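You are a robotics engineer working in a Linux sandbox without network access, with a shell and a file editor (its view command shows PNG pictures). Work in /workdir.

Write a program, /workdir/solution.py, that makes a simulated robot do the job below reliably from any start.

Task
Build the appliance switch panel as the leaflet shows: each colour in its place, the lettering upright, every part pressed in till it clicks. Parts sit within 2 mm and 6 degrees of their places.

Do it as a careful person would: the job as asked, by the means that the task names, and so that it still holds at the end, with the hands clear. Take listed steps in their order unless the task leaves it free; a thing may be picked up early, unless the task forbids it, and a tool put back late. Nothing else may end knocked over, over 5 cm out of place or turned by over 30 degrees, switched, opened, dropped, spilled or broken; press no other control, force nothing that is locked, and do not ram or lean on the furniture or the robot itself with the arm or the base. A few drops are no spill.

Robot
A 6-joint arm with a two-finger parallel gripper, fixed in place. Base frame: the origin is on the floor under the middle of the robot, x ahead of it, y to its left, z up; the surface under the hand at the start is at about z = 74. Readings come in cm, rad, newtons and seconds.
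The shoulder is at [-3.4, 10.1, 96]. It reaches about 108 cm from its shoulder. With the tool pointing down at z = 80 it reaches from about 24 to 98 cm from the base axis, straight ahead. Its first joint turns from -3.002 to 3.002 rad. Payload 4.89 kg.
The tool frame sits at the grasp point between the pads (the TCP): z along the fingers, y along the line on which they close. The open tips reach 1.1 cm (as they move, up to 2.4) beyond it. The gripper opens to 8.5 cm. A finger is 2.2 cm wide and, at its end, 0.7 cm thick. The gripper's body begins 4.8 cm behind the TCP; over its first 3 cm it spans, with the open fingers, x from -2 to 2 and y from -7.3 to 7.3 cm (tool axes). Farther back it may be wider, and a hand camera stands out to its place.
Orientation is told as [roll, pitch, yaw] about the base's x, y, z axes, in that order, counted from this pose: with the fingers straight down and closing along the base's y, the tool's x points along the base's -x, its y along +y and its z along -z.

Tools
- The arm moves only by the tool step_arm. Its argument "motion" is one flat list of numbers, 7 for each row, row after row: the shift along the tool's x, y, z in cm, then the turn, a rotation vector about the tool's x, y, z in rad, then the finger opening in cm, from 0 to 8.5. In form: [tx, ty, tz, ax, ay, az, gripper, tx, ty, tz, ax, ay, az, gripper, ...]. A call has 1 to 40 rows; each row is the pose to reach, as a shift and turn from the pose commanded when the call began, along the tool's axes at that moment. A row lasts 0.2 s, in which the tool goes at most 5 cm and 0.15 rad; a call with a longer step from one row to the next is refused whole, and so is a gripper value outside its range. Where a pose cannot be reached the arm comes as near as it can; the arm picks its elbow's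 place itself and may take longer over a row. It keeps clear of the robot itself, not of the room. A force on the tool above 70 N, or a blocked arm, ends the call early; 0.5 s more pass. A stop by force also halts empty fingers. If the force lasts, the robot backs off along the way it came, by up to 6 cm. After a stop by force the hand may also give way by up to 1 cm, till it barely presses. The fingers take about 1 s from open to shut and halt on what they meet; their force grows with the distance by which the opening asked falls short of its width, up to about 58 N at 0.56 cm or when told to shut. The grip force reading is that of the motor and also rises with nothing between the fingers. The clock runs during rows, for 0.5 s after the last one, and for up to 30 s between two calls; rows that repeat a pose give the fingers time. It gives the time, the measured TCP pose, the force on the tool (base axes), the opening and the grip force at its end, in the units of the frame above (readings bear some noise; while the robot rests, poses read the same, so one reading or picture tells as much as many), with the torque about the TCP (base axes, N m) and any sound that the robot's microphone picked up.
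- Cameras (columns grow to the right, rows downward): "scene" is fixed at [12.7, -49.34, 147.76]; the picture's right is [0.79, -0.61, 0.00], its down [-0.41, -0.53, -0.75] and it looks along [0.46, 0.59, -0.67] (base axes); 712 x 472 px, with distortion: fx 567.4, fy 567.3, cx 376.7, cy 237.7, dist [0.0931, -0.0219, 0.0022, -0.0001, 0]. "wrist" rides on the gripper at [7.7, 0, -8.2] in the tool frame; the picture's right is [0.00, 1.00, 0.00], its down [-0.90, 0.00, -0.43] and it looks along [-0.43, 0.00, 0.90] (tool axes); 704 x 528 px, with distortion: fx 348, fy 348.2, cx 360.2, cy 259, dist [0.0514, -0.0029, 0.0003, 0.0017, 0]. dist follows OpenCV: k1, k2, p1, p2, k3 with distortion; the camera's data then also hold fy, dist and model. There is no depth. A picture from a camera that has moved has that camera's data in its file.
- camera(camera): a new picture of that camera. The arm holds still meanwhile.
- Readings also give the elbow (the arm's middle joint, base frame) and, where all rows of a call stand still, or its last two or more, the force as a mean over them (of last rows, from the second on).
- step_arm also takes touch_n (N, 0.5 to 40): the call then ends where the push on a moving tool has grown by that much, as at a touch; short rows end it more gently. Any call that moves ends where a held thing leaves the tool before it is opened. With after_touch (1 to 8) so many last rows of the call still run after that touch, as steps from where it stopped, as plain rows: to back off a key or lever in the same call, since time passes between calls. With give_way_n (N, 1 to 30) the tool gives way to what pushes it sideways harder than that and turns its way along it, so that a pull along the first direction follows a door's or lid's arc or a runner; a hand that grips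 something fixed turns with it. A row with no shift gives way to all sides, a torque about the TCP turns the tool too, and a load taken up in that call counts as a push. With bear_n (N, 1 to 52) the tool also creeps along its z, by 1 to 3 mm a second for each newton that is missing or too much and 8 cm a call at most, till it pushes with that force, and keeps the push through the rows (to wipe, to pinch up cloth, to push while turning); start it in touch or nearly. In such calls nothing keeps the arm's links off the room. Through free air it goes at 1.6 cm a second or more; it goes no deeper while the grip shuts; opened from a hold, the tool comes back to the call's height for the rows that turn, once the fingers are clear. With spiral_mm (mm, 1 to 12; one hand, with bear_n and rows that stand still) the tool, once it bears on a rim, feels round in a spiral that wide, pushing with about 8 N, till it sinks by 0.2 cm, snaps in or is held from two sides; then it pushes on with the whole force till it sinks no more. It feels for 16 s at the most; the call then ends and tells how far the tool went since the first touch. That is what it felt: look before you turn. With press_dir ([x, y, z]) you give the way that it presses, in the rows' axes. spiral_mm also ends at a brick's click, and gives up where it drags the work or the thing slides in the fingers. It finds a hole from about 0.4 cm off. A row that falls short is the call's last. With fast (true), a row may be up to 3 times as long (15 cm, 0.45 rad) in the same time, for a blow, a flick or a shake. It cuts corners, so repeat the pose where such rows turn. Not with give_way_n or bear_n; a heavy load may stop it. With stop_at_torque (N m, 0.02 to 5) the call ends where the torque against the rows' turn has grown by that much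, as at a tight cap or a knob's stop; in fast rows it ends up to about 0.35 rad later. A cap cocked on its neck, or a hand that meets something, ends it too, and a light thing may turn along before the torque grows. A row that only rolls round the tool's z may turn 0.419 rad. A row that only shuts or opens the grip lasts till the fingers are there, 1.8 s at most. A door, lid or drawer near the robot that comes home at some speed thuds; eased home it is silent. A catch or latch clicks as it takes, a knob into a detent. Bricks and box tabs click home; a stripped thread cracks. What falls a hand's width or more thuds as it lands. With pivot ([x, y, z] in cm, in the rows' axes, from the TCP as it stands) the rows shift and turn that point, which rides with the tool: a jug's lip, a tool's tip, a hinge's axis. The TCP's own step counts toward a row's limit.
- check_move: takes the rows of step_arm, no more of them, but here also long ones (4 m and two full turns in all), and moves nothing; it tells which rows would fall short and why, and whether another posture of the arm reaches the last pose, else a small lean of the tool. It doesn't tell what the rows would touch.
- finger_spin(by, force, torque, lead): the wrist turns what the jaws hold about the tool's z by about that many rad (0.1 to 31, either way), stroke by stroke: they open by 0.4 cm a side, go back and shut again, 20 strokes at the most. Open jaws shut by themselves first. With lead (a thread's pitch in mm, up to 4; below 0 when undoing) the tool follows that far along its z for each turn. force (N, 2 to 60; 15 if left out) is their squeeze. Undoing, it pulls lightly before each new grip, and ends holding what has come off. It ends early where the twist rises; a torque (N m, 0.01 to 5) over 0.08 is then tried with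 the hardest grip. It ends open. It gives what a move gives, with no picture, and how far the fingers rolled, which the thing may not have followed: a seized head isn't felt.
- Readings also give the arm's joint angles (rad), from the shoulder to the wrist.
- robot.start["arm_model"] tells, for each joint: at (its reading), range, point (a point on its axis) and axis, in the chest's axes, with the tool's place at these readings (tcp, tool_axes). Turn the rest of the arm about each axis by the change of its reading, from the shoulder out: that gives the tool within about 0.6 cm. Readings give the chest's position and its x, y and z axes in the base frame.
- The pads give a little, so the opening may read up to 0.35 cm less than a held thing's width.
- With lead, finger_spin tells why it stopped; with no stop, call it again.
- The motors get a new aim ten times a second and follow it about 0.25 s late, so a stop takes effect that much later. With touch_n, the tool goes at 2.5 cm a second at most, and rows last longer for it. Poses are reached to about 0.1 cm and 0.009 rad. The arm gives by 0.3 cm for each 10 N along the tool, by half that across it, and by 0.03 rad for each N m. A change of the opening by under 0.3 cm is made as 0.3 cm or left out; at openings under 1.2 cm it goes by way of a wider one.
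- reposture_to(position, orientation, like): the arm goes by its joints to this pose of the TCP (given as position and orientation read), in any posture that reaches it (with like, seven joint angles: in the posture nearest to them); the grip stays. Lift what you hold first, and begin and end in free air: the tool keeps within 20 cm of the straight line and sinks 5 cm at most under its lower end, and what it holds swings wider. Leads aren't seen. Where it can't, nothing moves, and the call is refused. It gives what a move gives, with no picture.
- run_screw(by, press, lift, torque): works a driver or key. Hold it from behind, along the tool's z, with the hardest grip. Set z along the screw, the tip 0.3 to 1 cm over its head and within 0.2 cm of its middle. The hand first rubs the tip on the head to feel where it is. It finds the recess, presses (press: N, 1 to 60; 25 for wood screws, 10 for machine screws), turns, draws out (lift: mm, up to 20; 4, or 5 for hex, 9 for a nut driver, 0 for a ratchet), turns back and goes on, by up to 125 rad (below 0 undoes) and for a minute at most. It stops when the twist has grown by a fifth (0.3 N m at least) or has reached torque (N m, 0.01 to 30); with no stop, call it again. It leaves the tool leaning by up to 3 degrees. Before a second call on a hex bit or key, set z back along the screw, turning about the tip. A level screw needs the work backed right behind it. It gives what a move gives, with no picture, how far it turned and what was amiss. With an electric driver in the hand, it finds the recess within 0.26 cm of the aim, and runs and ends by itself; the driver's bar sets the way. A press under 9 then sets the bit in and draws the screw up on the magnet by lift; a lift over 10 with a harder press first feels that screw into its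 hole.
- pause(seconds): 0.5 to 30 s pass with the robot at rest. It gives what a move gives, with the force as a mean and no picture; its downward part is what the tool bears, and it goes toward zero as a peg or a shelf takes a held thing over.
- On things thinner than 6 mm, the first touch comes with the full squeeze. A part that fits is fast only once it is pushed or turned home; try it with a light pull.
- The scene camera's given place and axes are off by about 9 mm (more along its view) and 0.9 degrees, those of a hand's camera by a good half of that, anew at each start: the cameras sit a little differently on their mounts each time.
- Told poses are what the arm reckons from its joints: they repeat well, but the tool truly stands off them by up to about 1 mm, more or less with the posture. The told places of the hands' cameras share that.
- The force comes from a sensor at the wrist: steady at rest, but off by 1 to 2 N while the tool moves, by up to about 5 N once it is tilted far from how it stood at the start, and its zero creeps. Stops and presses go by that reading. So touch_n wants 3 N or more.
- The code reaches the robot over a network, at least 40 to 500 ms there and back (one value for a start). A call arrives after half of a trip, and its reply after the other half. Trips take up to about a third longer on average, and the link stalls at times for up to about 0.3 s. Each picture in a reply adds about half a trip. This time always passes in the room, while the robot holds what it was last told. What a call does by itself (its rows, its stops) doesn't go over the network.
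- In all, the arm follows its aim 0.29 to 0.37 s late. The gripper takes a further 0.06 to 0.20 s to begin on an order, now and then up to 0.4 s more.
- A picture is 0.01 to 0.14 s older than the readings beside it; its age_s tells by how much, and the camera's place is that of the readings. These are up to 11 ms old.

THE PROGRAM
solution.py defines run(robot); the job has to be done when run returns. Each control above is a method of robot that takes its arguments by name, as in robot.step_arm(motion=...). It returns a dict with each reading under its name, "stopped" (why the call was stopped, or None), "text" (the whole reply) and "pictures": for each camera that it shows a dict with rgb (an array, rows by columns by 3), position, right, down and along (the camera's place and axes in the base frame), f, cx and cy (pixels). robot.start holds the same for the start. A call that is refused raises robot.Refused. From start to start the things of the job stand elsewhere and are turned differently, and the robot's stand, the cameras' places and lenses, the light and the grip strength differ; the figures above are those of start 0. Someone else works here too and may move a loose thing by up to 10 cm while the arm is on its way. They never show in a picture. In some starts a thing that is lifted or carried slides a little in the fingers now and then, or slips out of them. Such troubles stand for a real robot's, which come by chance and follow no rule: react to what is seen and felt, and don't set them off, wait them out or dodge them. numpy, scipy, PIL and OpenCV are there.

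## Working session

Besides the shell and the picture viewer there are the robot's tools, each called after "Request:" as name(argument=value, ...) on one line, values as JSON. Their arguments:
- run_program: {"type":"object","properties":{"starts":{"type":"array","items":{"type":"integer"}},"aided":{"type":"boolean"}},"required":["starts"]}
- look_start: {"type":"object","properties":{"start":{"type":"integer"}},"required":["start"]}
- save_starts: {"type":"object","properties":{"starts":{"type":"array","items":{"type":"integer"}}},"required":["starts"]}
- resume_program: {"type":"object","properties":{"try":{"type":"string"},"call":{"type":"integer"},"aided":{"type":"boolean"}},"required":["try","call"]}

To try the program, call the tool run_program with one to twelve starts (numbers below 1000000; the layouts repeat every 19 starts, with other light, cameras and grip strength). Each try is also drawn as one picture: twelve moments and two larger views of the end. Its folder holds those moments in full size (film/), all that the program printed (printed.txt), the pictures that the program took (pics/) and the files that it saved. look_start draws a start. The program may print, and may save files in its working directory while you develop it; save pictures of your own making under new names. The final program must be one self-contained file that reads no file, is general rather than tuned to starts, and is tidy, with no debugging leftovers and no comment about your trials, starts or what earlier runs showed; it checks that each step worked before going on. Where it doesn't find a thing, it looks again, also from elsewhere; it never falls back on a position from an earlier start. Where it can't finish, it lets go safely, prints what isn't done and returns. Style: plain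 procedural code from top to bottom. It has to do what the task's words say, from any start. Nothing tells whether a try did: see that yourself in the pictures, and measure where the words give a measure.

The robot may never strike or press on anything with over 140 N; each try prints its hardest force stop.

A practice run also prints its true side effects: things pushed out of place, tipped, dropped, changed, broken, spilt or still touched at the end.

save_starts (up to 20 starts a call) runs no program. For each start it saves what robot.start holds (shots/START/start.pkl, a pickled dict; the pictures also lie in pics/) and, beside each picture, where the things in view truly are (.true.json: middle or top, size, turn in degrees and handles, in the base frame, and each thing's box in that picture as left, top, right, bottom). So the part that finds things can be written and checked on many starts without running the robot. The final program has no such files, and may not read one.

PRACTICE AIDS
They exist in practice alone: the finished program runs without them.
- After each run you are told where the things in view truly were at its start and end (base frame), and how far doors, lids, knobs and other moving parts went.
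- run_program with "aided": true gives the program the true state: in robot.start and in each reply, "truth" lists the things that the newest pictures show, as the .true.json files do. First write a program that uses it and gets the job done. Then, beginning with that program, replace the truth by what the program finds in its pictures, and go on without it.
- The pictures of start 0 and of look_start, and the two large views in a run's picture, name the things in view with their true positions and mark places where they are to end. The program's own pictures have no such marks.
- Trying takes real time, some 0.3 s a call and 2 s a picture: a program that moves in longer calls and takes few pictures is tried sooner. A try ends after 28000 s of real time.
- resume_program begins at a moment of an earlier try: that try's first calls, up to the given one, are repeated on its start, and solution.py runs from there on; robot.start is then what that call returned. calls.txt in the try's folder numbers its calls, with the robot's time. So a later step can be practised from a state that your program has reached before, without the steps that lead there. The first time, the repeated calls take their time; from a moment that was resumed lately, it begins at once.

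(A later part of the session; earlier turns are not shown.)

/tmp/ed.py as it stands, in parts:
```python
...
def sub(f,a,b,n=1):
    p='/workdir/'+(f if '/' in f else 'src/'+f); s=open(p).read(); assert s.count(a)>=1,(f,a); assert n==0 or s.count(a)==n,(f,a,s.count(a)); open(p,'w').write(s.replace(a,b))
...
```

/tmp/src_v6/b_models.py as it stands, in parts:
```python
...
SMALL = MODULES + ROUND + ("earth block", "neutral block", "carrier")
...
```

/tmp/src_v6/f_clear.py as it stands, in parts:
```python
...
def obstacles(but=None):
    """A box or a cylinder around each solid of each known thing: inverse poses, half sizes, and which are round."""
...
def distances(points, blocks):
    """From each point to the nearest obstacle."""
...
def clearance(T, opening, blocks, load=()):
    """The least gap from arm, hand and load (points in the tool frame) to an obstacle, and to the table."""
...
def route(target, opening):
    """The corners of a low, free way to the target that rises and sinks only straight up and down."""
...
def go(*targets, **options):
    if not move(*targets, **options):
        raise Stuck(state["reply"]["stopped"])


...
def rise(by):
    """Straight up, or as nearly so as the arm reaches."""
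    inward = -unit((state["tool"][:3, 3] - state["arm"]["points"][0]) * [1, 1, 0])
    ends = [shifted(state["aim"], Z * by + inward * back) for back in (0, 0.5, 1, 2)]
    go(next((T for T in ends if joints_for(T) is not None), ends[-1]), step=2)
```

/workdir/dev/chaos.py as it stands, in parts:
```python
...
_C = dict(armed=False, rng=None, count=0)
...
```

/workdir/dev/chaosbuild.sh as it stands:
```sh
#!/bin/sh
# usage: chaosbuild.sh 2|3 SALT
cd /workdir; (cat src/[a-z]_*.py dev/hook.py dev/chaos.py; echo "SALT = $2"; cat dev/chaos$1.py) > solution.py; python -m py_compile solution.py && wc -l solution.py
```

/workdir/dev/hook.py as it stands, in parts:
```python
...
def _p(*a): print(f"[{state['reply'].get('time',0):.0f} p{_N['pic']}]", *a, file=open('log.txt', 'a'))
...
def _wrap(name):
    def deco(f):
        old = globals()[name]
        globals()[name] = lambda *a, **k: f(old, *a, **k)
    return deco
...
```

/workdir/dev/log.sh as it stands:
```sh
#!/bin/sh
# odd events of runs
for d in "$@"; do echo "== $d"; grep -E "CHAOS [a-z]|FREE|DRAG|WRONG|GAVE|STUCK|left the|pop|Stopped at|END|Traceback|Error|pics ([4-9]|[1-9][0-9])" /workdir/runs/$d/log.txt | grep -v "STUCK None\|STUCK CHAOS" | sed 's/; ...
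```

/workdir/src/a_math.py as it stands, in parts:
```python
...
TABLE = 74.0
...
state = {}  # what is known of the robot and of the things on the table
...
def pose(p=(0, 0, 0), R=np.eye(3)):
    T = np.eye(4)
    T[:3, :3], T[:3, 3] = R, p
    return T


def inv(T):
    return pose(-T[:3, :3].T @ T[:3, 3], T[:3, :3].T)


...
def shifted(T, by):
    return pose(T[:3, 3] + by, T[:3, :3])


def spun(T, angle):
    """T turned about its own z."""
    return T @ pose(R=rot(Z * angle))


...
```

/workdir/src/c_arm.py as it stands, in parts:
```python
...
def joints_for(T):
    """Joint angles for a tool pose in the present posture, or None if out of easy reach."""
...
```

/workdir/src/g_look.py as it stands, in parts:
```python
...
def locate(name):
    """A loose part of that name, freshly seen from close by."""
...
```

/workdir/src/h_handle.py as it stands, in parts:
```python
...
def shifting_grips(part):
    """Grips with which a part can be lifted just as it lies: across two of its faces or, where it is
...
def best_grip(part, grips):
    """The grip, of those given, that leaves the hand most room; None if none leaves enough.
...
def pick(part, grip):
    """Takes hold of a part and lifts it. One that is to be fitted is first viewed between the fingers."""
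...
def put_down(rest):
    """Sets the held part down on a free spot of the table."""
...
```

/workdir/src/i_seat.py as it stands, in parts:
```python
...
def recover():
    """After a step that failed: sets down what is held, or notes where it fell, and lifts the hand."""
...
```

```bash
cd /workdir && cat > /tmp/e7.py <<'E'
exec(open('/tmp/ed.py').read())
sub('f_clear.py','''for back in (0, 0.5, 1, 2)]
    go(next((T for T in ends if joints_for(T) is not None), ends[-1]), step=2)''','''for back in (0, 0.5, -0.5, 1, -1, 2, -2)]
    go(next((T for T in ends if joints_for(T) is not None), ends[0]), step=2)''')
E
python /tmp/e7.py; cat > dev/chaos4.py <<'E'
def _near(rest, shunned):
    held, blocks, rng = state['held'], obstacles(), _C['rng']
    for _ in range(3000):
        r, b = rng.uniform(20, 31), rng.uniform(-0.7, 0.7); spot = np.array([6 + r * np.cos(b), r * np.sin(b), TABLE])
        if spot[0] < 24 or distances(spot[None] + Z, blocks)[0] < 6: continue
        tool = spun(pose(spot), rng.uniform(0, 6.28)) @ rest @ inv(held['pose'])
        if clearance(tool, state['reply']['width'] + 1.4, blocks)[0] > 1.5 and joints_for(shifted(tool, 7 * Z)) is not None:
            try: route(shifted(tool, 4.5 * Z), 5)
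            except Stuck: continue
            _p(' CHAOS near', held['name'], spot, 'r %.0f' % r); return tool
    return _LAND(rest, shunned)
_LAND = landing
@_wrap('fit_part')
def _(f, name, home):
    if _C['rng'] is None:
        seed = SALT + int(abs(state['robot'].start['position'][0] * 100 + state['robot'].start['pictures']['wrist']['f'] * 10))
        _C.update(rng=np.random.default_rng(seed))
    if name in SMALL and _C['rng'].random() < 0.45:
        state['mishaps'] = 0
        try:
            part = locate(name); grip = best_grip(part, [g for g in shifting_grips(part) if 0.59 < g['cost'] < 1.2])
            if grip:
                pick(part, grip); globals()['landing'] = _near; put_down(grip['rest'])
        except Stuck: globals()['landing'] = _LAND; recover()
        globals()['landing'] = _LAND
    try: f(name, home)
    except Stuck as e:
        _p('GAVE UP', name, e); raise
E
dev/chaosbuild.sh 4 1
```

```text
1963 solution.py
```

Request:
run_program(starts=[13,15,18,9,6,16], aided=true)

```text
start 13: the program ran to its end; ended at 1361 s after 557 calls; force stops 0; side effects: none; picture: runs/028_start13/film.png
truly, at the start (base frame, cm): cable grommet middle [71.4, 34.7, 75.0], turned -127.0 degrees; cable grommet middle [74.0, 29.1, 75.0], turned 69.0 degrees; earth terminal block middle [56.0, 25.0, 74.7], turned -96.0 degrees; neutral terminal block middle [73.0, 45.8, 74.7], turned -168.0 degrees; grid frame middle [56.5, 41.0, 75.6], turned -90.0 degrees; oven switch module middle [36.4, -10.4, 75.2], turned 115.0 degrees; hob switch module middle [50.2, -14.2, 75.2], turned 28.0 degrees; fridge switch module middle [64.6, -25.7, 75.2], turned -172.0 degrees; dishwasher switch module middle [71.1, 1.2, 75.2],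 turned 59.0 degrees; dimmer module middle [59.0, -18.1, 75.2], turned -20.0 degrees; fan module middle [34.9, 3.2, 75.2], turned -91.0 degrees; microwave switch module middle [71.8, 19.2, 75.2], turned 126.0 degrees; fuse module middle [52.0, -22.4, 75.2], turned -146.0 degrees; cover plate middle [73.5, -12.0, 75.6], turned -90.0 degrees; fuse carrier middle [71.1, 12.9, 74.9], turned 88.0 degrees; control knob middle [44.2, 12.0, 74.7], turned -64.0 degrees
truly, at the end (base frame, cm): oven switch module middle [60.6, 14.8, 79.3], turned -90.0 degrees; hob switch module middle [60.6, 12.3, 79.3], turned -90.0 degrees; fridge switch module middle [60.6, 9.7, 79.3], turned -90.0 degrees; dishwasher switch module middle [60.6, 7.2, 79.3], turned -90.0 degrees; dimmer module middle [54.4, 14.8, 79.6], turned -90.0 degrees; fan module middle [54.4, 12.3, 79.6], turned -90.0 degrees; microwave switch module middle [54.4, 9.7, 79.3], turned -90.0 degrees; fuse module middle [54.4, 7.2, 79.1], turned -90.0 degrees; cover plate middle [57.5, 11.0, 80.1], turned 90.0 degrees; fuse carrier middle [54.4, 7.2, 80.6], turned -90.0 degrees; control knob middle [54.4, 14.8, 81.5], turned 79.0 degrees; control knob middle [54.4, 12.3, 81.5], turned 169.0 degrees

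start 15: the program ran to its end; ended at 1248 s after 607 calls; force stops 0; side effects: none; picture: runs/028_start15/film.png
truly, at the start (base frame, cm): cable grommet middle [71.8, 1.7, 75.0], turned 72.0 degrees; cable grommet middle [61.8, -8.0, 75.0], turned -125.0 degrees; earth terminal block middle [69.8, 29.6, 74.7], turned 117.0 degrees; neutral terminal block middle [69.9, 18.0, 74.7], turned -151.0 degrees; grid frame middle [56.5, 36.0, 75.6], turned -90.0 degrees; oven switch module middle [47.8, -15.1, 75.2], turned 97.0 degrees; hob switch module middle [47.6, -28.6, 75.2], turned -22.0 degrees; fridge switch module middle [54.8, -22.7, 75.2], turned 174.0 degrees; dishwasher switch module middle [50.9, 21.0, 75.2], turned 51.0 degrees; dimmer module middle [36.0, 1.9, 75.2], turned -59.0 degrees; fan module middle [71.6, -3.7, 75.2], turned 94.0 degrees; microwave switch module middle [54.9, -13.7, 75.2], turned -145.0 degrees; fuse module middle [49.1, -35.5, 75.2], turned -26.0 degrees; cover plate middle [73.5, -17.0, 75.6], turned -90.0 degrees; fuse carrier middle [44.2, 2.6, 74.9], turned 138.0 degrees; control knob middle [74.8, 15.9, 74.7], turned 73.0 degrees
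truly, at the end (base frame, cm): grid frame middle [57.5, 6.0, 79.1], turned -90.0 degrees; oven switch module middle [60.6, 9.8, 79.3], turned -90.0 degrees; hob switch module middle [60.6, 7.3, 79.3], turned -90.0 degrees; fridge switch module middle [60.6, 4.7, 79.3], turned -90.0 degrees; dishwasher switch module middle [60.6, 2.2, 79.3], turned -90.0 degrees; dimmer module middle [54.4, 9.8, 79.6], turned -90.0 degrees; fan module middle [54.4, 7.3, 79.6], turned -90.0 degrees; microwave switch module middle [54.4, 4.7, 79.3], turned -90.0 degrees; fuse module middle [54.4, 2.2, 79.1], turned -90.0 degrees; cover plate middle [57.5, 6.0, 80.1], turned -90.0 degrees; fuse carrier middle [54.4, 2.2, 80.6], turned 90.0 degrees; control knob middle [54.4, 9.8, 81.5], turned 91.0 degrees; control knob middle [54.4, 7.3, 81.5], turned -143.0 degrees

start 18: the program ran to its end; ended at 1487 s after 621 calls; force stops 0; side effects: none; picture: runs/028_start18/film.png
truly, at the start (base frame, cm): cable grommet middle [51.7, 27.3, 75.0], turned -21.0 degrees; cable grommet middle [68.6, -0.3, 75.0], turned -65.0 degrees; earth terminal block middle [71.6, 9.8, 74.7], turned -144.0 degrees; neutral terminal block middle [70.1, 23.2, 74.7], turned -50.0 degrees; grid frame middle [56.5, 41.0, 75.6], turned -90.0 degrees; oven switch module middle [58.6, -34.1, 75.2], turned 146.0 degrees; hob switch module middle [43.2, -30.0, 75.2], turned 6.0 degrees; fridge switch module middle [60.4, -20.1, 75.2], turned 77.0 degrees; dishwasher switch module middle [60.2, -8.0, 75.2], turned -155.0 degrees; dimmer module middle [41.2, -22.1, 75.2], turned -177.0 degrees; fan module middle [52.3, -9.0, 75.2], turned -153.0 degrees; microwave switch module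 middle [38.8, -3.0, 75.2], turned 35.0 degrees; fuse module middle [74.2, -23.7, 75.2], turned 80.0 degrees; cover plate middle [73.5, -12.0, 75.6], turned -90.0 degrees; fuse carrier middle [39.7, 9.4, 74.9], turned -79.0 degrees; control knob middle [61.9, 29.5, 74.7], turned 142.0 degrees
truly, at the end (base frame, cm): oven switch module middle [60.6, 14.8, 79.3], turned -90.0 degrees; hob switch module middle [60.6, 12.3, 79.3], turned -90.0 degrees; fridge switch module middle [60.6, 9.8, 79.3], turned -90.0 degrees; dishwasher switch module middle [60.6, 7.2, 79.3], turned -90.0 degrees; dimmer module middle [54.4, 14.8, 79.6], turned -90.0 degrees; fan module middle [54.4, 12.3, 79.6], turned -90.0 degrees; microwave switch module middle [54.4, 9.8, 79.3], turned -90.0 degrees; fuse module middle [54.4, 7.2, 79.1], turned -90.0 degrees; cover plate middle [57.5, 11.0, 80.1], turned -90.0 degrees; fuse carrier middle [54.4, 7.2, 80.6], turned -90.0 degrees; control knob middle [54.4, 12.3, 81.5], turned 165.0 degrees; control knob middle [54.4, 14.8, 81.5], turned 79.0 degrees

start 9: the program ran to its end; ended at 1151 s after 480 calls; force stops 0; side effects: none; picture: runs/028_start9/film.png
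truly, at the start (base frame, cm): cable grommet middle [78.5, 42.9, 75.0], turned -50.0 degrees; cable grommet middle [71.7, 27.6, 75.0], turned 91.0 degrees; earth terminal block middle [59.4, 18.8, 74.7], turned 178.0 degrees; neutral terminal block middle [75.2, 51.0, 74.7], turned -46.0 degrees; grid frame middle [61.5, 36.0, 75.6], turned -90.0 degrees; oven switch module middle [55.2, -23.8, 75.2], turned 66.0 degrees; hob switch module middle [35.0, -14.4, 75.2], turned 28.0 degrees; fridge switch module middle [57.9, -38.6, 75.2], turned 64.0 degrees; dishwasher switch module middle [46.3, -1.9, 75.2], turned 77.0 degrees; dimmer module middle [50.3, -9.3, 75.2], turned 11.0 degrees; fan module middle [62.8, -28.4, 75.2], turned 69.0 degrees; microwave switch module middle [38.2, -33.9, 75.2], turned 166.0 degrees; fuse module middle [74.2, -31.0, 75.2], turned -165.0 degrees; cover plate middle [78.5, -17.0, 75.6], turned -90.0 degrees; fuse carrier middle [73.5, 23.0, 74.9], turned 170.0 degrees; control knob middle [63.6, 51.3, 74.7], turned -168.0 degrees
truly, at the end (base frame, cm): cable grommet middle [60.5, 3.6, 75.7], turned 109.0 degrees; grid frame middle [62.5, 6.0, 79.1], turned -90.0 degrees; oven switch module middle [65.6, 9.8, 79.3], turned -90.0 degrees; hob switch module middle [65.6, 7.3, 79.3], turned -90.0 degrees; fridge switch module middle [65.6, 4.7, 79.3], turned -90.0 degrees; dishwasher switch module middle [65.6, 2.2, 79.3], turned -90.0 degrees; dimmer module middle [59.4, 9.8, 79.6], turned -90.0 degrees; fan module middle [59.4, 7.3, 79.6], turned -90.0 degrees; microwave switch module middle [59.4, 4.7, 79.3], turned -90.0 degrees; fuse module middle [74.2, -31.0, 75.2], turned -165.0 degrees; cover plate middle [78.5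, -17.0, 75.6], turned -90.0 degrees; fuse carrier middle [73.5, 23.0, 74.9], turned 170.0 degrees; control knob middle [63.6, 51.3, 74.7], turned -168.0 degrees; control knob middle [51.6, 25.3, 74.7], turned -121.0 degrees
Stopped at the fuse: the arm does not reach there. Not fitted: fuse, cover, knob, knob, carrier.

start 6: the program ran to its end; ended at 1334 s after 634 calls; force stops 0; side effects: none; picture: runs/028_start6/film.png
truly, at the start (base frame, cm): cable grommet middle [46.3, 37.4, 75.0], turned 156.0 degrees; cable grommet middle [65.0, 25.8, 75.0], turned 123.0 degrees; earth terminal block middle [69.8, 5.7, 74.7], turned 17.0 degrees; neutral terminal block middle [59.9, 23.5, 74.7], turned 134.0 degrees; grid frame middle [56.5, 36.0, 75.6], turned -90.0 degrees; oven switch module middle [45.5, 0.0, 75.2], turned 3.0 degrees; hob switch module middle [36.1, 10.9, 75.2], turned 169.0 degrees; fridge switch module middle [52.7, -37.6, 75.2], turned 75.0 degrees; dishwasher switch module middle [66.3, -29.3, 75.2], turned 80.0 degrees; dimmer module middle [55.4, -18.4, 75.2], turned -11.0 degrees; fan module middle [73.5, -30.6, 75.2], turned 138.0 degrees; microwave switch module middle [35.9, -6.2, 75.2], turned 139.0 degrees; fuse module middle [46.6, -9.1, 75.2], turned 18.0 degrees; cover plate middle [73.5, -17.0, 75.6], turned -90.0 degrees; fuse carrier middle [42.8, 17.4, 74.9], turned 96.0 degrees; control knob middle [72.0, 30.3, 74.7], turned -19.0 degrees
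truly, at the end (base frame, cm): grid frame middle [57.5, 6.0, 79.1], turned -90.0 degrees; oven switch module middle [60.6, 9.8, 79.3], turned -90.0 degrees; hob switch module middle [60.6, 7.3, 79.3], turned -90.0 degrees; fridge switch module middle [60.6, 4.7, 79.3], turned -90.0 degrees; dishwasher switch module middle [60.6, 2.2, 79.3], turned -90.0 degrees; dimmer module middle [54.4, 9.8, 79.6], turned -90.0 degrees; fan module middle [54.4, 7.3, 79.6], turned -90.0 degrees; microwave switch module middle [54.4, 4.7, 79.3], turned -90.0 degrees; fuse module middle [54.4, 2.2, 79.1], turned -90.0 degrees; cover plate middle [57.5, 6.0, 80.1], turned -90.0 degrees; fuse carrier middle [54.4, 2.2, 80.7], turned 90.0 degrees; control knob middle [54.4, 9.8, 81.5], turned -33.0 degrees; control knob middle [54.4, 7.3, 81.5], turned -54.0 degrees

start 16: the program ran to its end; ended at 521 s after 176 calls; force stops 0; side effects: grid neutral on the floor; picture: runs/028_start16/film.png
truly, at the start (base frame, cm): cable grommet middle [77.7, 38.1, 75.0], turned -22.0 degrees; cable grommet middle [85.0, 18.9, 75.0], turned -117.0 degrees; earth terminal block middle [79.5, 18.1, 74.7], turned -115.0 degrees; neutral terminal block middle [57.7, 24.7, 74.7], turned -172.0 degrees; grid frame middle [66.5, 41.0, 75.6], turned -90.0 degrees; oven switch module middle [59.5, -11.9, 75.2], turned -155.0 degrees; hob switch module middle [51.3, 6.8, 75.2], turned -165.0 degrees; fridge switch module middle [69.9, -32.9, 75.2], turned -171.0 degrees; dishwasher switch module middle [49.9, -11.5, 75.2], turned -53.0 degrees; dimmer module middle [64.6, -25.5, 75.2], turned 113.0 degrees; fan module middle [42.2, -6.6, 75.2], turned 150.0 degrees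; microwave switch module middle [68.1, -6.0, 75.2], turned 137.0 degrees; fuse module middle [80.6, 25.0, 75.2], turned 30.0 degrees; cover plate middle [83.5, -12.0, 75.6], turned -90.0 degrees; fuse carrier middle [70.3, 61.1, 74.9], turned 96.0 degrees; control knob middle [81.4, 11.6, 74.7], turned -35.0 degrees
truly, at the end (base frame, cm): cable grommet middle [65.5, 8.6, 75.7], turned 38.0 degrees; cable grommet middle [65.5, 13.4, 75.7], turned -41.0 degrees; earth terminal block middle [70.5, 13.8, 76.2], turned -90.0 degrees; grid frame middle [66.5, 41.0, 75.6], turned -90.0 degrees; hob switch module middle [51.3, 6.8, 75.2], turned -165.0 degrees; fridge switch module middle [69.9, -32.9, 75.2], turned -171.0 degrees; dimmer module middle [64.6, -25.5, 75.2], turned 113.0 degrees; microwave switch module middle [68.1, -6.0, 75.2], turned 137.0 degrees; fuse module middle [80.6, 25.0, 75.2], turned 30.0 degrees; cover plate middle [83.5, -12.0, 75.6], turned -90.0 degrees; fuse carrier middle [70.3, 61.1, 74.9], turned 96.0 degrees; control knob middle [81.4, 11.6, 74.7], turned -35.0 degrees; control knob middle [72.1, 54.9, 74.7], turned 91.0 degrees
Stopped at the neutral block: the arm does not reach there. Not fitted: neutral block, frame, oven, hob, fridge, dishwasher, dimmer, fan, microwave, fuse, cover, knob, knob, carrier.
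```

```bash
cd /workdir && W=150 dev/log.sh $(cd runs; ls -d 028_*) | grep -v "FREE"
```

```text
== 028_start13
[99 p16] CHAOS near grommet [24.82 -8.83 74. ] r 21
[192 p21] CHAOS near grommet [31.81 15.51 74. ] r 30
[584 p46] STUCK it has slid in the fingers ['fit_part', 'insert', 'line_up']
[1043 p71] move None stopped in row 8: the held thing left the tool F [0.2, -0.3, -0.5] w 0.0 [ 3.5 -5.43 11.88]
[1043 p71] STUCK stopped in row 8: the held thing left the tool ['insert', 'line_up', 'travel', 'go']
[1070 p76] locate cover [ 7.48 -12.68 3.21] tilt 22 match 0.87 pics 5 
[1140 p79] CHAOS near knob [24.64 -8.32 74. ] r 20
[1226 p84] locate knob [ 6.66 48.1 0. ] tilt 0 match 0.91 pics 1 WRONG [ 9.8 44.3 -6.8] 0
[1278 p87] CHAOS near carrier [33.84 -3.18 74. ] r 28
[1361 p91] END calls 466 real 967 cpu 65 None
== 028_start15
[81 p16] CHAOS near grommet [ 34.18 -11.21 74. ] r 30
[160 p21] CHAOS near grommet [ 28.21 -15.59 74. ] r 27
[240 p26] CHAOS near earth block [30.43 16.99 74. ] r 30
[471 p42] CHAOS near hob [ 26.86 -15.35 74. ] r 26
[628 p51] CHAOS near dishwasher [29.04 18.16 74. ] r 29
[958 p70] CHAOS near fuse [36.41 4.9 74. ] r 31
[1112 p79] CHAOS near knob [35.12 5.26 74. ] r 30
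[1181 p84] locate knob [ 9.84 46.42 0. ] tilt 0 match 0.92 pics 1 WRONG [12.9 42.7 -6.8] 0
[1248 p90] END calls 517 real 902 cpu 64 None
== 028_start16
[156 p22] CHAOS near earth block [31.62 15.72 74. ] r 30
[271 p27] CHAOS near neutral block [27.27 10.37 74. ] r 24
[482 p50] locate neutral block [16.14 72.25 8.47] tilt 18 match 0.61 pics 23 WRONG [59.1 46.1 82.5] 90
[482 p50] STUCK the fingers cannot get at it ['fit_part', 'fetch', 'make_room']
[497 p50] STUCK no place to look from ['fetch', 'locate', 'confirm', 'look_at']
[500 p50] STUCK no place to look from ['fetch', 'locate', 'confirm', 'look_at']
[503 p50] STUCK no place to look from ['fetch', 'locate', 'confirm', 'look_at']
[506 p50] STUCK no place to look from ['fetch', 'locate', 'confirm', 'look_at']
[509 p50] STUCK no place to look from ['fetch', 'locate', 'confirm', 'look_at']
[512 p50] STUCK the arm does not reach there ['release', 'rise', 'go', 'move']
[515 p50] STUCK the arm does not reach there ['release', 'rise', 'go', 'move']
[515 p50] GAVE UP neutral block the arm does not reach there
[517 p50] STUCK the arm does not reach there ['release', 'rise', 'go', 'move']
[521 p50] END calls 126 real 753 cpu 445 None
== 028_start18
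[94 p16] CHAOS near grommet [ 28.98 -16.56 74. ] r 28
[253 p27] CHAOS near neutral block [30.18 14.71 74. ] r 28
[401 p35] CHAOS near oven [ 29.84 -18.88 74. ] r 30
[651 p48] STUCK the fingers did not close on it ['fit_part', 'fetch', 'pick']
[786 p55] CHAOS near dimmer [28.66 15.25 74. ] r 27
[886 p60] CHAOS near fan [ 32.01 -13.38 74. ] r 29
[1313 p81] locate knob [ 5.78 13.42 0. ] tilt 0 match 0.90 pics 1 WRONG [ 1.3 -5.1 -0.1] 0
[1328 p81] CHAOS near knob [ 26.77 -14.5 74. ] r 25
[1346 p82] locate knob [-30.66 -25.43 0. ] tilt 0 match 1.00 pics 1 WRONG [-35.1 -43.9 -0.1] 0
[1373 p83] locate knob [-20.97 -32.99 0. ] tilt 0 match 0.87 pics 1 WRONG [-25.4 -51.5 -0.1] 0
[1487 p91] END calls 530 real 1046 cpu 66 None
== 028_start6
[87 p16] CHAOS near grommet [28. -0.91 74. ] r 22
[169 p21] CHAOS near grommet [ 30.89 -15.41 74. ] r 29
[248 p26] CHAOS near earth block [25.36 -9.35 74. ] r 22
[273 p27] move None stopped in row 2: the held thing left the tool F [0.5, -0.4, -1.5] w 0.0 [-31.19 -15.49 6.96]
[273 p27] STUCK stopped in row 2: the held thing left the tool ['fetch', 'make_room', 'pick', 'rise', 'go']
[577 p47] CHAOS near fridge [ 29.75 -14.25 74. ] r 28
[882 p65] CHAOS near microwave [32.4 3.43 74. ] r 27
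[1065 p76] move None stopped in row 10: the held thing left the tool F [1.0, 1.6, -0.5] w 0.0 [-0.12 -0.34 11.25]
[1065 p76] STUCK stopped in row 10: the held thing left the tool ['insert', 'line_up', 'travel', 'go']
[1095 p83] locate cover [ 2.15 -3.47 7.06] tilt 6 match 0.87 pics 7 
[1151 p86] CHAOS near knob [33.9 -3.39 74. ] r 28
[1220 p91] locate knob [ 3.62 42.8 0. ] tilt 0 match 0.90 pics 1 WRONG [ 6.7 39. -6.8] 0
[1231 p91] CHAOS near knob [ 32.69 -11.69 74. ] r 29
[1247 p92] locate knob [-24.75 -17.67 -0. ] tilt 0 match 0.83 pics 1 WRONG [-21.6 -21.5 -6.8] 0
[1270 p93] locate knob [-18.04 -21.04 -0. ] tilt 0 match 0.90 pics 1 WRONG [-14.9 -24.9 -6.8] 0
[1334 p98] END calls 536 real 971 cpu 80 None
== 028_start9
[118 p19] CHAOS near grommet [33.49 -1. 74. ] r 28
[232 p27] CHAOS near neutral block [26.55 -7.6 74. ] r 22
[320 p32] locate neutral block [-35.96 -13.53 0. ] tilt 2 match 0.96 pics 5 
[896 p67] CHAOS near microwave [29.45 5.01 74. ] r 24
[925 p68] move None stopped in row 6: the held thing left the tool F [-0.6, 0.6, 0.7] w 0.53 [-28.19 -0.54 10.59]
[925 p68] STUCK stopped in row 6: the held thing left the tool ['fit_part', 'fetch', 'put_down', 'travel', 'go']
[946 p70] STUCK it slipped out of the fingers ['fit_part', 'fetch', 'pick', 'check_hold']
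[946 p70] move None stopped in row 1: the held thing left the tool F [-0.6, -0.5, -1.1] w 1.36 [-19.52 -3.62 6.72]
[946 p70] STUCK stopped in row 1: the held thing left the tool ['fit_part', 'recover', 'rise', 'go']
[1130 p80] STUCK the arm does not reach there ['look_at', 'travel', 'go', 'move']
[1132 p80] STUCK the arm does not reach there ['release', 'rise', 'go', 'move']
[1134 p80] STUCK the arm does not reach there ['release', 'rise', 'go', 'move']
[1136 p80] STUCK the arm does not reach there ['release', 'rise', 'go', 'move']
[1138 p80] STUCK the arm does not reach there ['release', 'rise', 'go', 'move']
[1140 p80] STUCK the arm does not reach there ['release', 'rise', 'go', 'move']
[1142 p80] STUCK the arm does not reach there ['release', 'rise', 'go', 'move']
[1144 p80] STUCK the arm does not reach there ['release', 'rise', 'go', 'move']
[1144 p80] GAVE UP fuse the arm does not reach there
[1146 p80] STUCK the arm does not reach there ['release', 'rise', 'go', 'move']
[1151 p80] END calls 400 real 1008 cpu 300 None
```

```bash
cd /workdir && sed -n '/^\[1[01][0-9][0-9]/,$p' runs/028_start9/log.txt | cut -c1-210 | head -30; tail -32 runs/028_start9/calls.txt | cut -c1-200 | head -24; echo; sed -n '/^\[2[5-9][0-9]/,$p' runs/028_start16/log.txt | cut -c1-200 | head -24; grep -n -i "thud\|heard" runs/028_start16/calls.txt | head
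```

```text
[1002 p73]  locate microwave [-18.    -6.07   2.  ] tilt 0 match 0.83 sight 1.00 [] pics 1 
[1014 p74]  pick microwave [ -0.   0. -90.] w 2.99/3.00 open 4.4 False
[1017 p75]   held [ 0.    0.   -0.   -0.    0.01 -0.  ] match 0.98 (124, 125) [(array([ 0.02, -0.02,  0.01]), -89.0, 0)]
[1017 p75]   panel [0.03 0.01 0.04] lean [ -0.    0.1 -89.8]
[1021 p75]    touch [-0.02  0.01  1.44 -0.21  0.05  0.06] F [0.4, -0.4, 0.2]
[1028 p75]   push [((1.46),[0.4,-0.4,0.2]),((1.4),5.2),((0.88),2.9),((0.75),6.6),((0.61),13.8),((0.15),11.6),((0.15),0.7)] click [-0.03 -0.01] [-1.6, -2.1, 0.7]
[1031 p75] STEP fuse
[1130 p80]  STUCK the arm does not reach there ['look_at', 'travel', 'go', 'move']
[1130 p80]  RECOVER held None 8.52 [-40.82   7.96  22.29]
[1132 p80]  STUCK the arm does not reach there ['release', 'rise', 'go', 'move']
[1132 p80]  RECOVER held None 8.52 [-40.8    7.97  22.27]
[1134 p80]  STUCK the arm does not reach there ['release', 'rise', 'go', 'move']
[1134 p80]  RECOVER held None 8.52 [-40.8    7.97  22.27]
[1136 p80]  STUCK the arm does not reach there ['release', 'rise', 'go', 'move']
[1136 p80]  RECOVER held None 8.52 [-40.8    7.97  22.27]
[1138 p80]  STUCK the arm does not reach there ['release', 'rise', 'go', 'move']
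[1138 p80]  RECOVER held None 8.52 [-40.8    7.97  22.27]
[1140 p80]  STUCK the arm does not reach there ['release', 'rise', 'go', 'move']
[1140 p80]  RECOVER held None 8.52 [-40.8    7.97  22.27]
[1142 p80]  STUCK the arm does not reach there ['release', 'rise', 'go', 'move']
[1142 p80]  RECOVER held None 8.52 [-40.8    7.97  22.27]
[1144 p80]  STUCK the arm does not reach there ['release', 'rise', 'go', 'move']
[1144 p80] GAVE UP fuse the arm does not reach there
[1144 p80]  RECOVER held None 8.52 [-40.8    7.97  22.27]
[1146 p80]  STUCK the arm does not reach there ['release', 'rise', 'go', 'move']
[1151 p80] END calls 400 real 1008 cpu 300 None
449 1027.3 s step_arm
450 1028.3 s step_arm
451 1029.6 s step_arm
452 1031.0 s step_arm
453 1036.0 s step_arm
454 1036.2 s camera
455 1040.1 s step_arm
456 1040.3 s camera
457 1061.4 s step_arm
458 1061.6 s camera
459 1065.0 s step_arm
460 1065.2 s camera
461 1097.6 s step_arm
462 1097.8 s camera
463 1129.9 s step_arm
464 1130.9 s step_arm
465 1131.9 s step_arm
466 1133.0 s step_arm
467 1134.0 s step_arm
468 1135.0 s step_arm
469 1136.1 s step_arm
470 1137.1 s step_arm
471 1138.1 s step_arm
472 1139.2 s step_arm

[250 p26]   push [((0.23),[-0.4,1.3,5.8]),((0.21),13.8),((0.2),20.8),((0.13),27.5),((0.13),0.8)] click [0.03 0.06] [0.3, 1.5, 0.8]
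[258 p27]  locate neutral block [-9.76 13.75  0.  ] tilt 0 match 0.97 sight 1.00 [] pics 1 
[271 p27]  pick neutral block [-30.  -5.  99.] w 4.00/4.00 open 5.4 True
[271 p27]  CHAOS near neutral block [27.27 10.37 74.  ] r 24
[279 p27]    touch [ 0.01 -0.01  0.31 -0.02 -0.05  0.07] F [0.4, 0.4, 1.4]
[280 p27]     move thud, thud None F [0.5, 0.6, 1.0] w 5.36 [-40.11   0.27   2.74]
[282 p27] STEP neutral block
[336 p32]   FREE neutral block at [-39.3   5.1  12.9] tilt 86 match 0.38 ('err', array([  3.44, -21.02,  86.29]), 90)
[384 p40] survey [('fuse', 23, 26), ('fan', -48, -2), ('cover', 16, -23), ('frame', -1, 30), ('fan', -25, -18), ('oven', -8, -23), ('dishwasher', -18, -22), ('hob', -16, -4), ('carrier', 3, 50), ('kno
[456 p47]   FREE neutral block at [-22.   67.3  12.9] tilt 156 match 0.24 ('err', array([20.7 , 41.15, 86.35]), 90)
[482 p50]   FREE neutral block at [16.4 72.3  9.1] tilt 18 match 0.61 ('err', array([59.08, 46.12, 82.55]), 90)
[482 p50]  locate neutral block [16.14 72.25  8.47] tilt 18 match 0.61 sight 1.00 [] pics 23 WRONG [59.1 46.1 82.5] 90
[482 p50]  STUCK the fingers cannot get at it ['fit_part', 'fetch', 'make_room']
[482 p50]  RECOVER held None 8.51 [ 3.65 62.55 12.16]
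[497 p50]  STUCK no place to look from ['fetch', 'locate', 'confirm', 'look_at']
[497 p50]  RECOVER held None 8.51 [ 3.63 62.55 17.21]
[500 p50]  STUCK no place to look from ['fetch', 'locate', 'confirm', 'look_at']
[500 p50]  RECOVER held None 8.51 [ 2.28 61.03 22.14]
[503 p50]  STUCK no place to look from ['fetch', 'locate', 'confirm', 'look_at']
[503 p50]  RECOVER held None 8.51 [ 1.98 60.67 27.17]
[506 p50]  STUCK no place to look from ['fetch', 'locate', 'confirm', 'look_at']
[506 p50]  RECOVER held None 8.51 [ 0.63 59.15 32.22]
[509 p50]  STUCK no place to look from ['fetch', 'locate', 'confirm', 'look_at']
[509 p50]  RECOVER held None 8.51 [-0.67 57.65 37.21]
```

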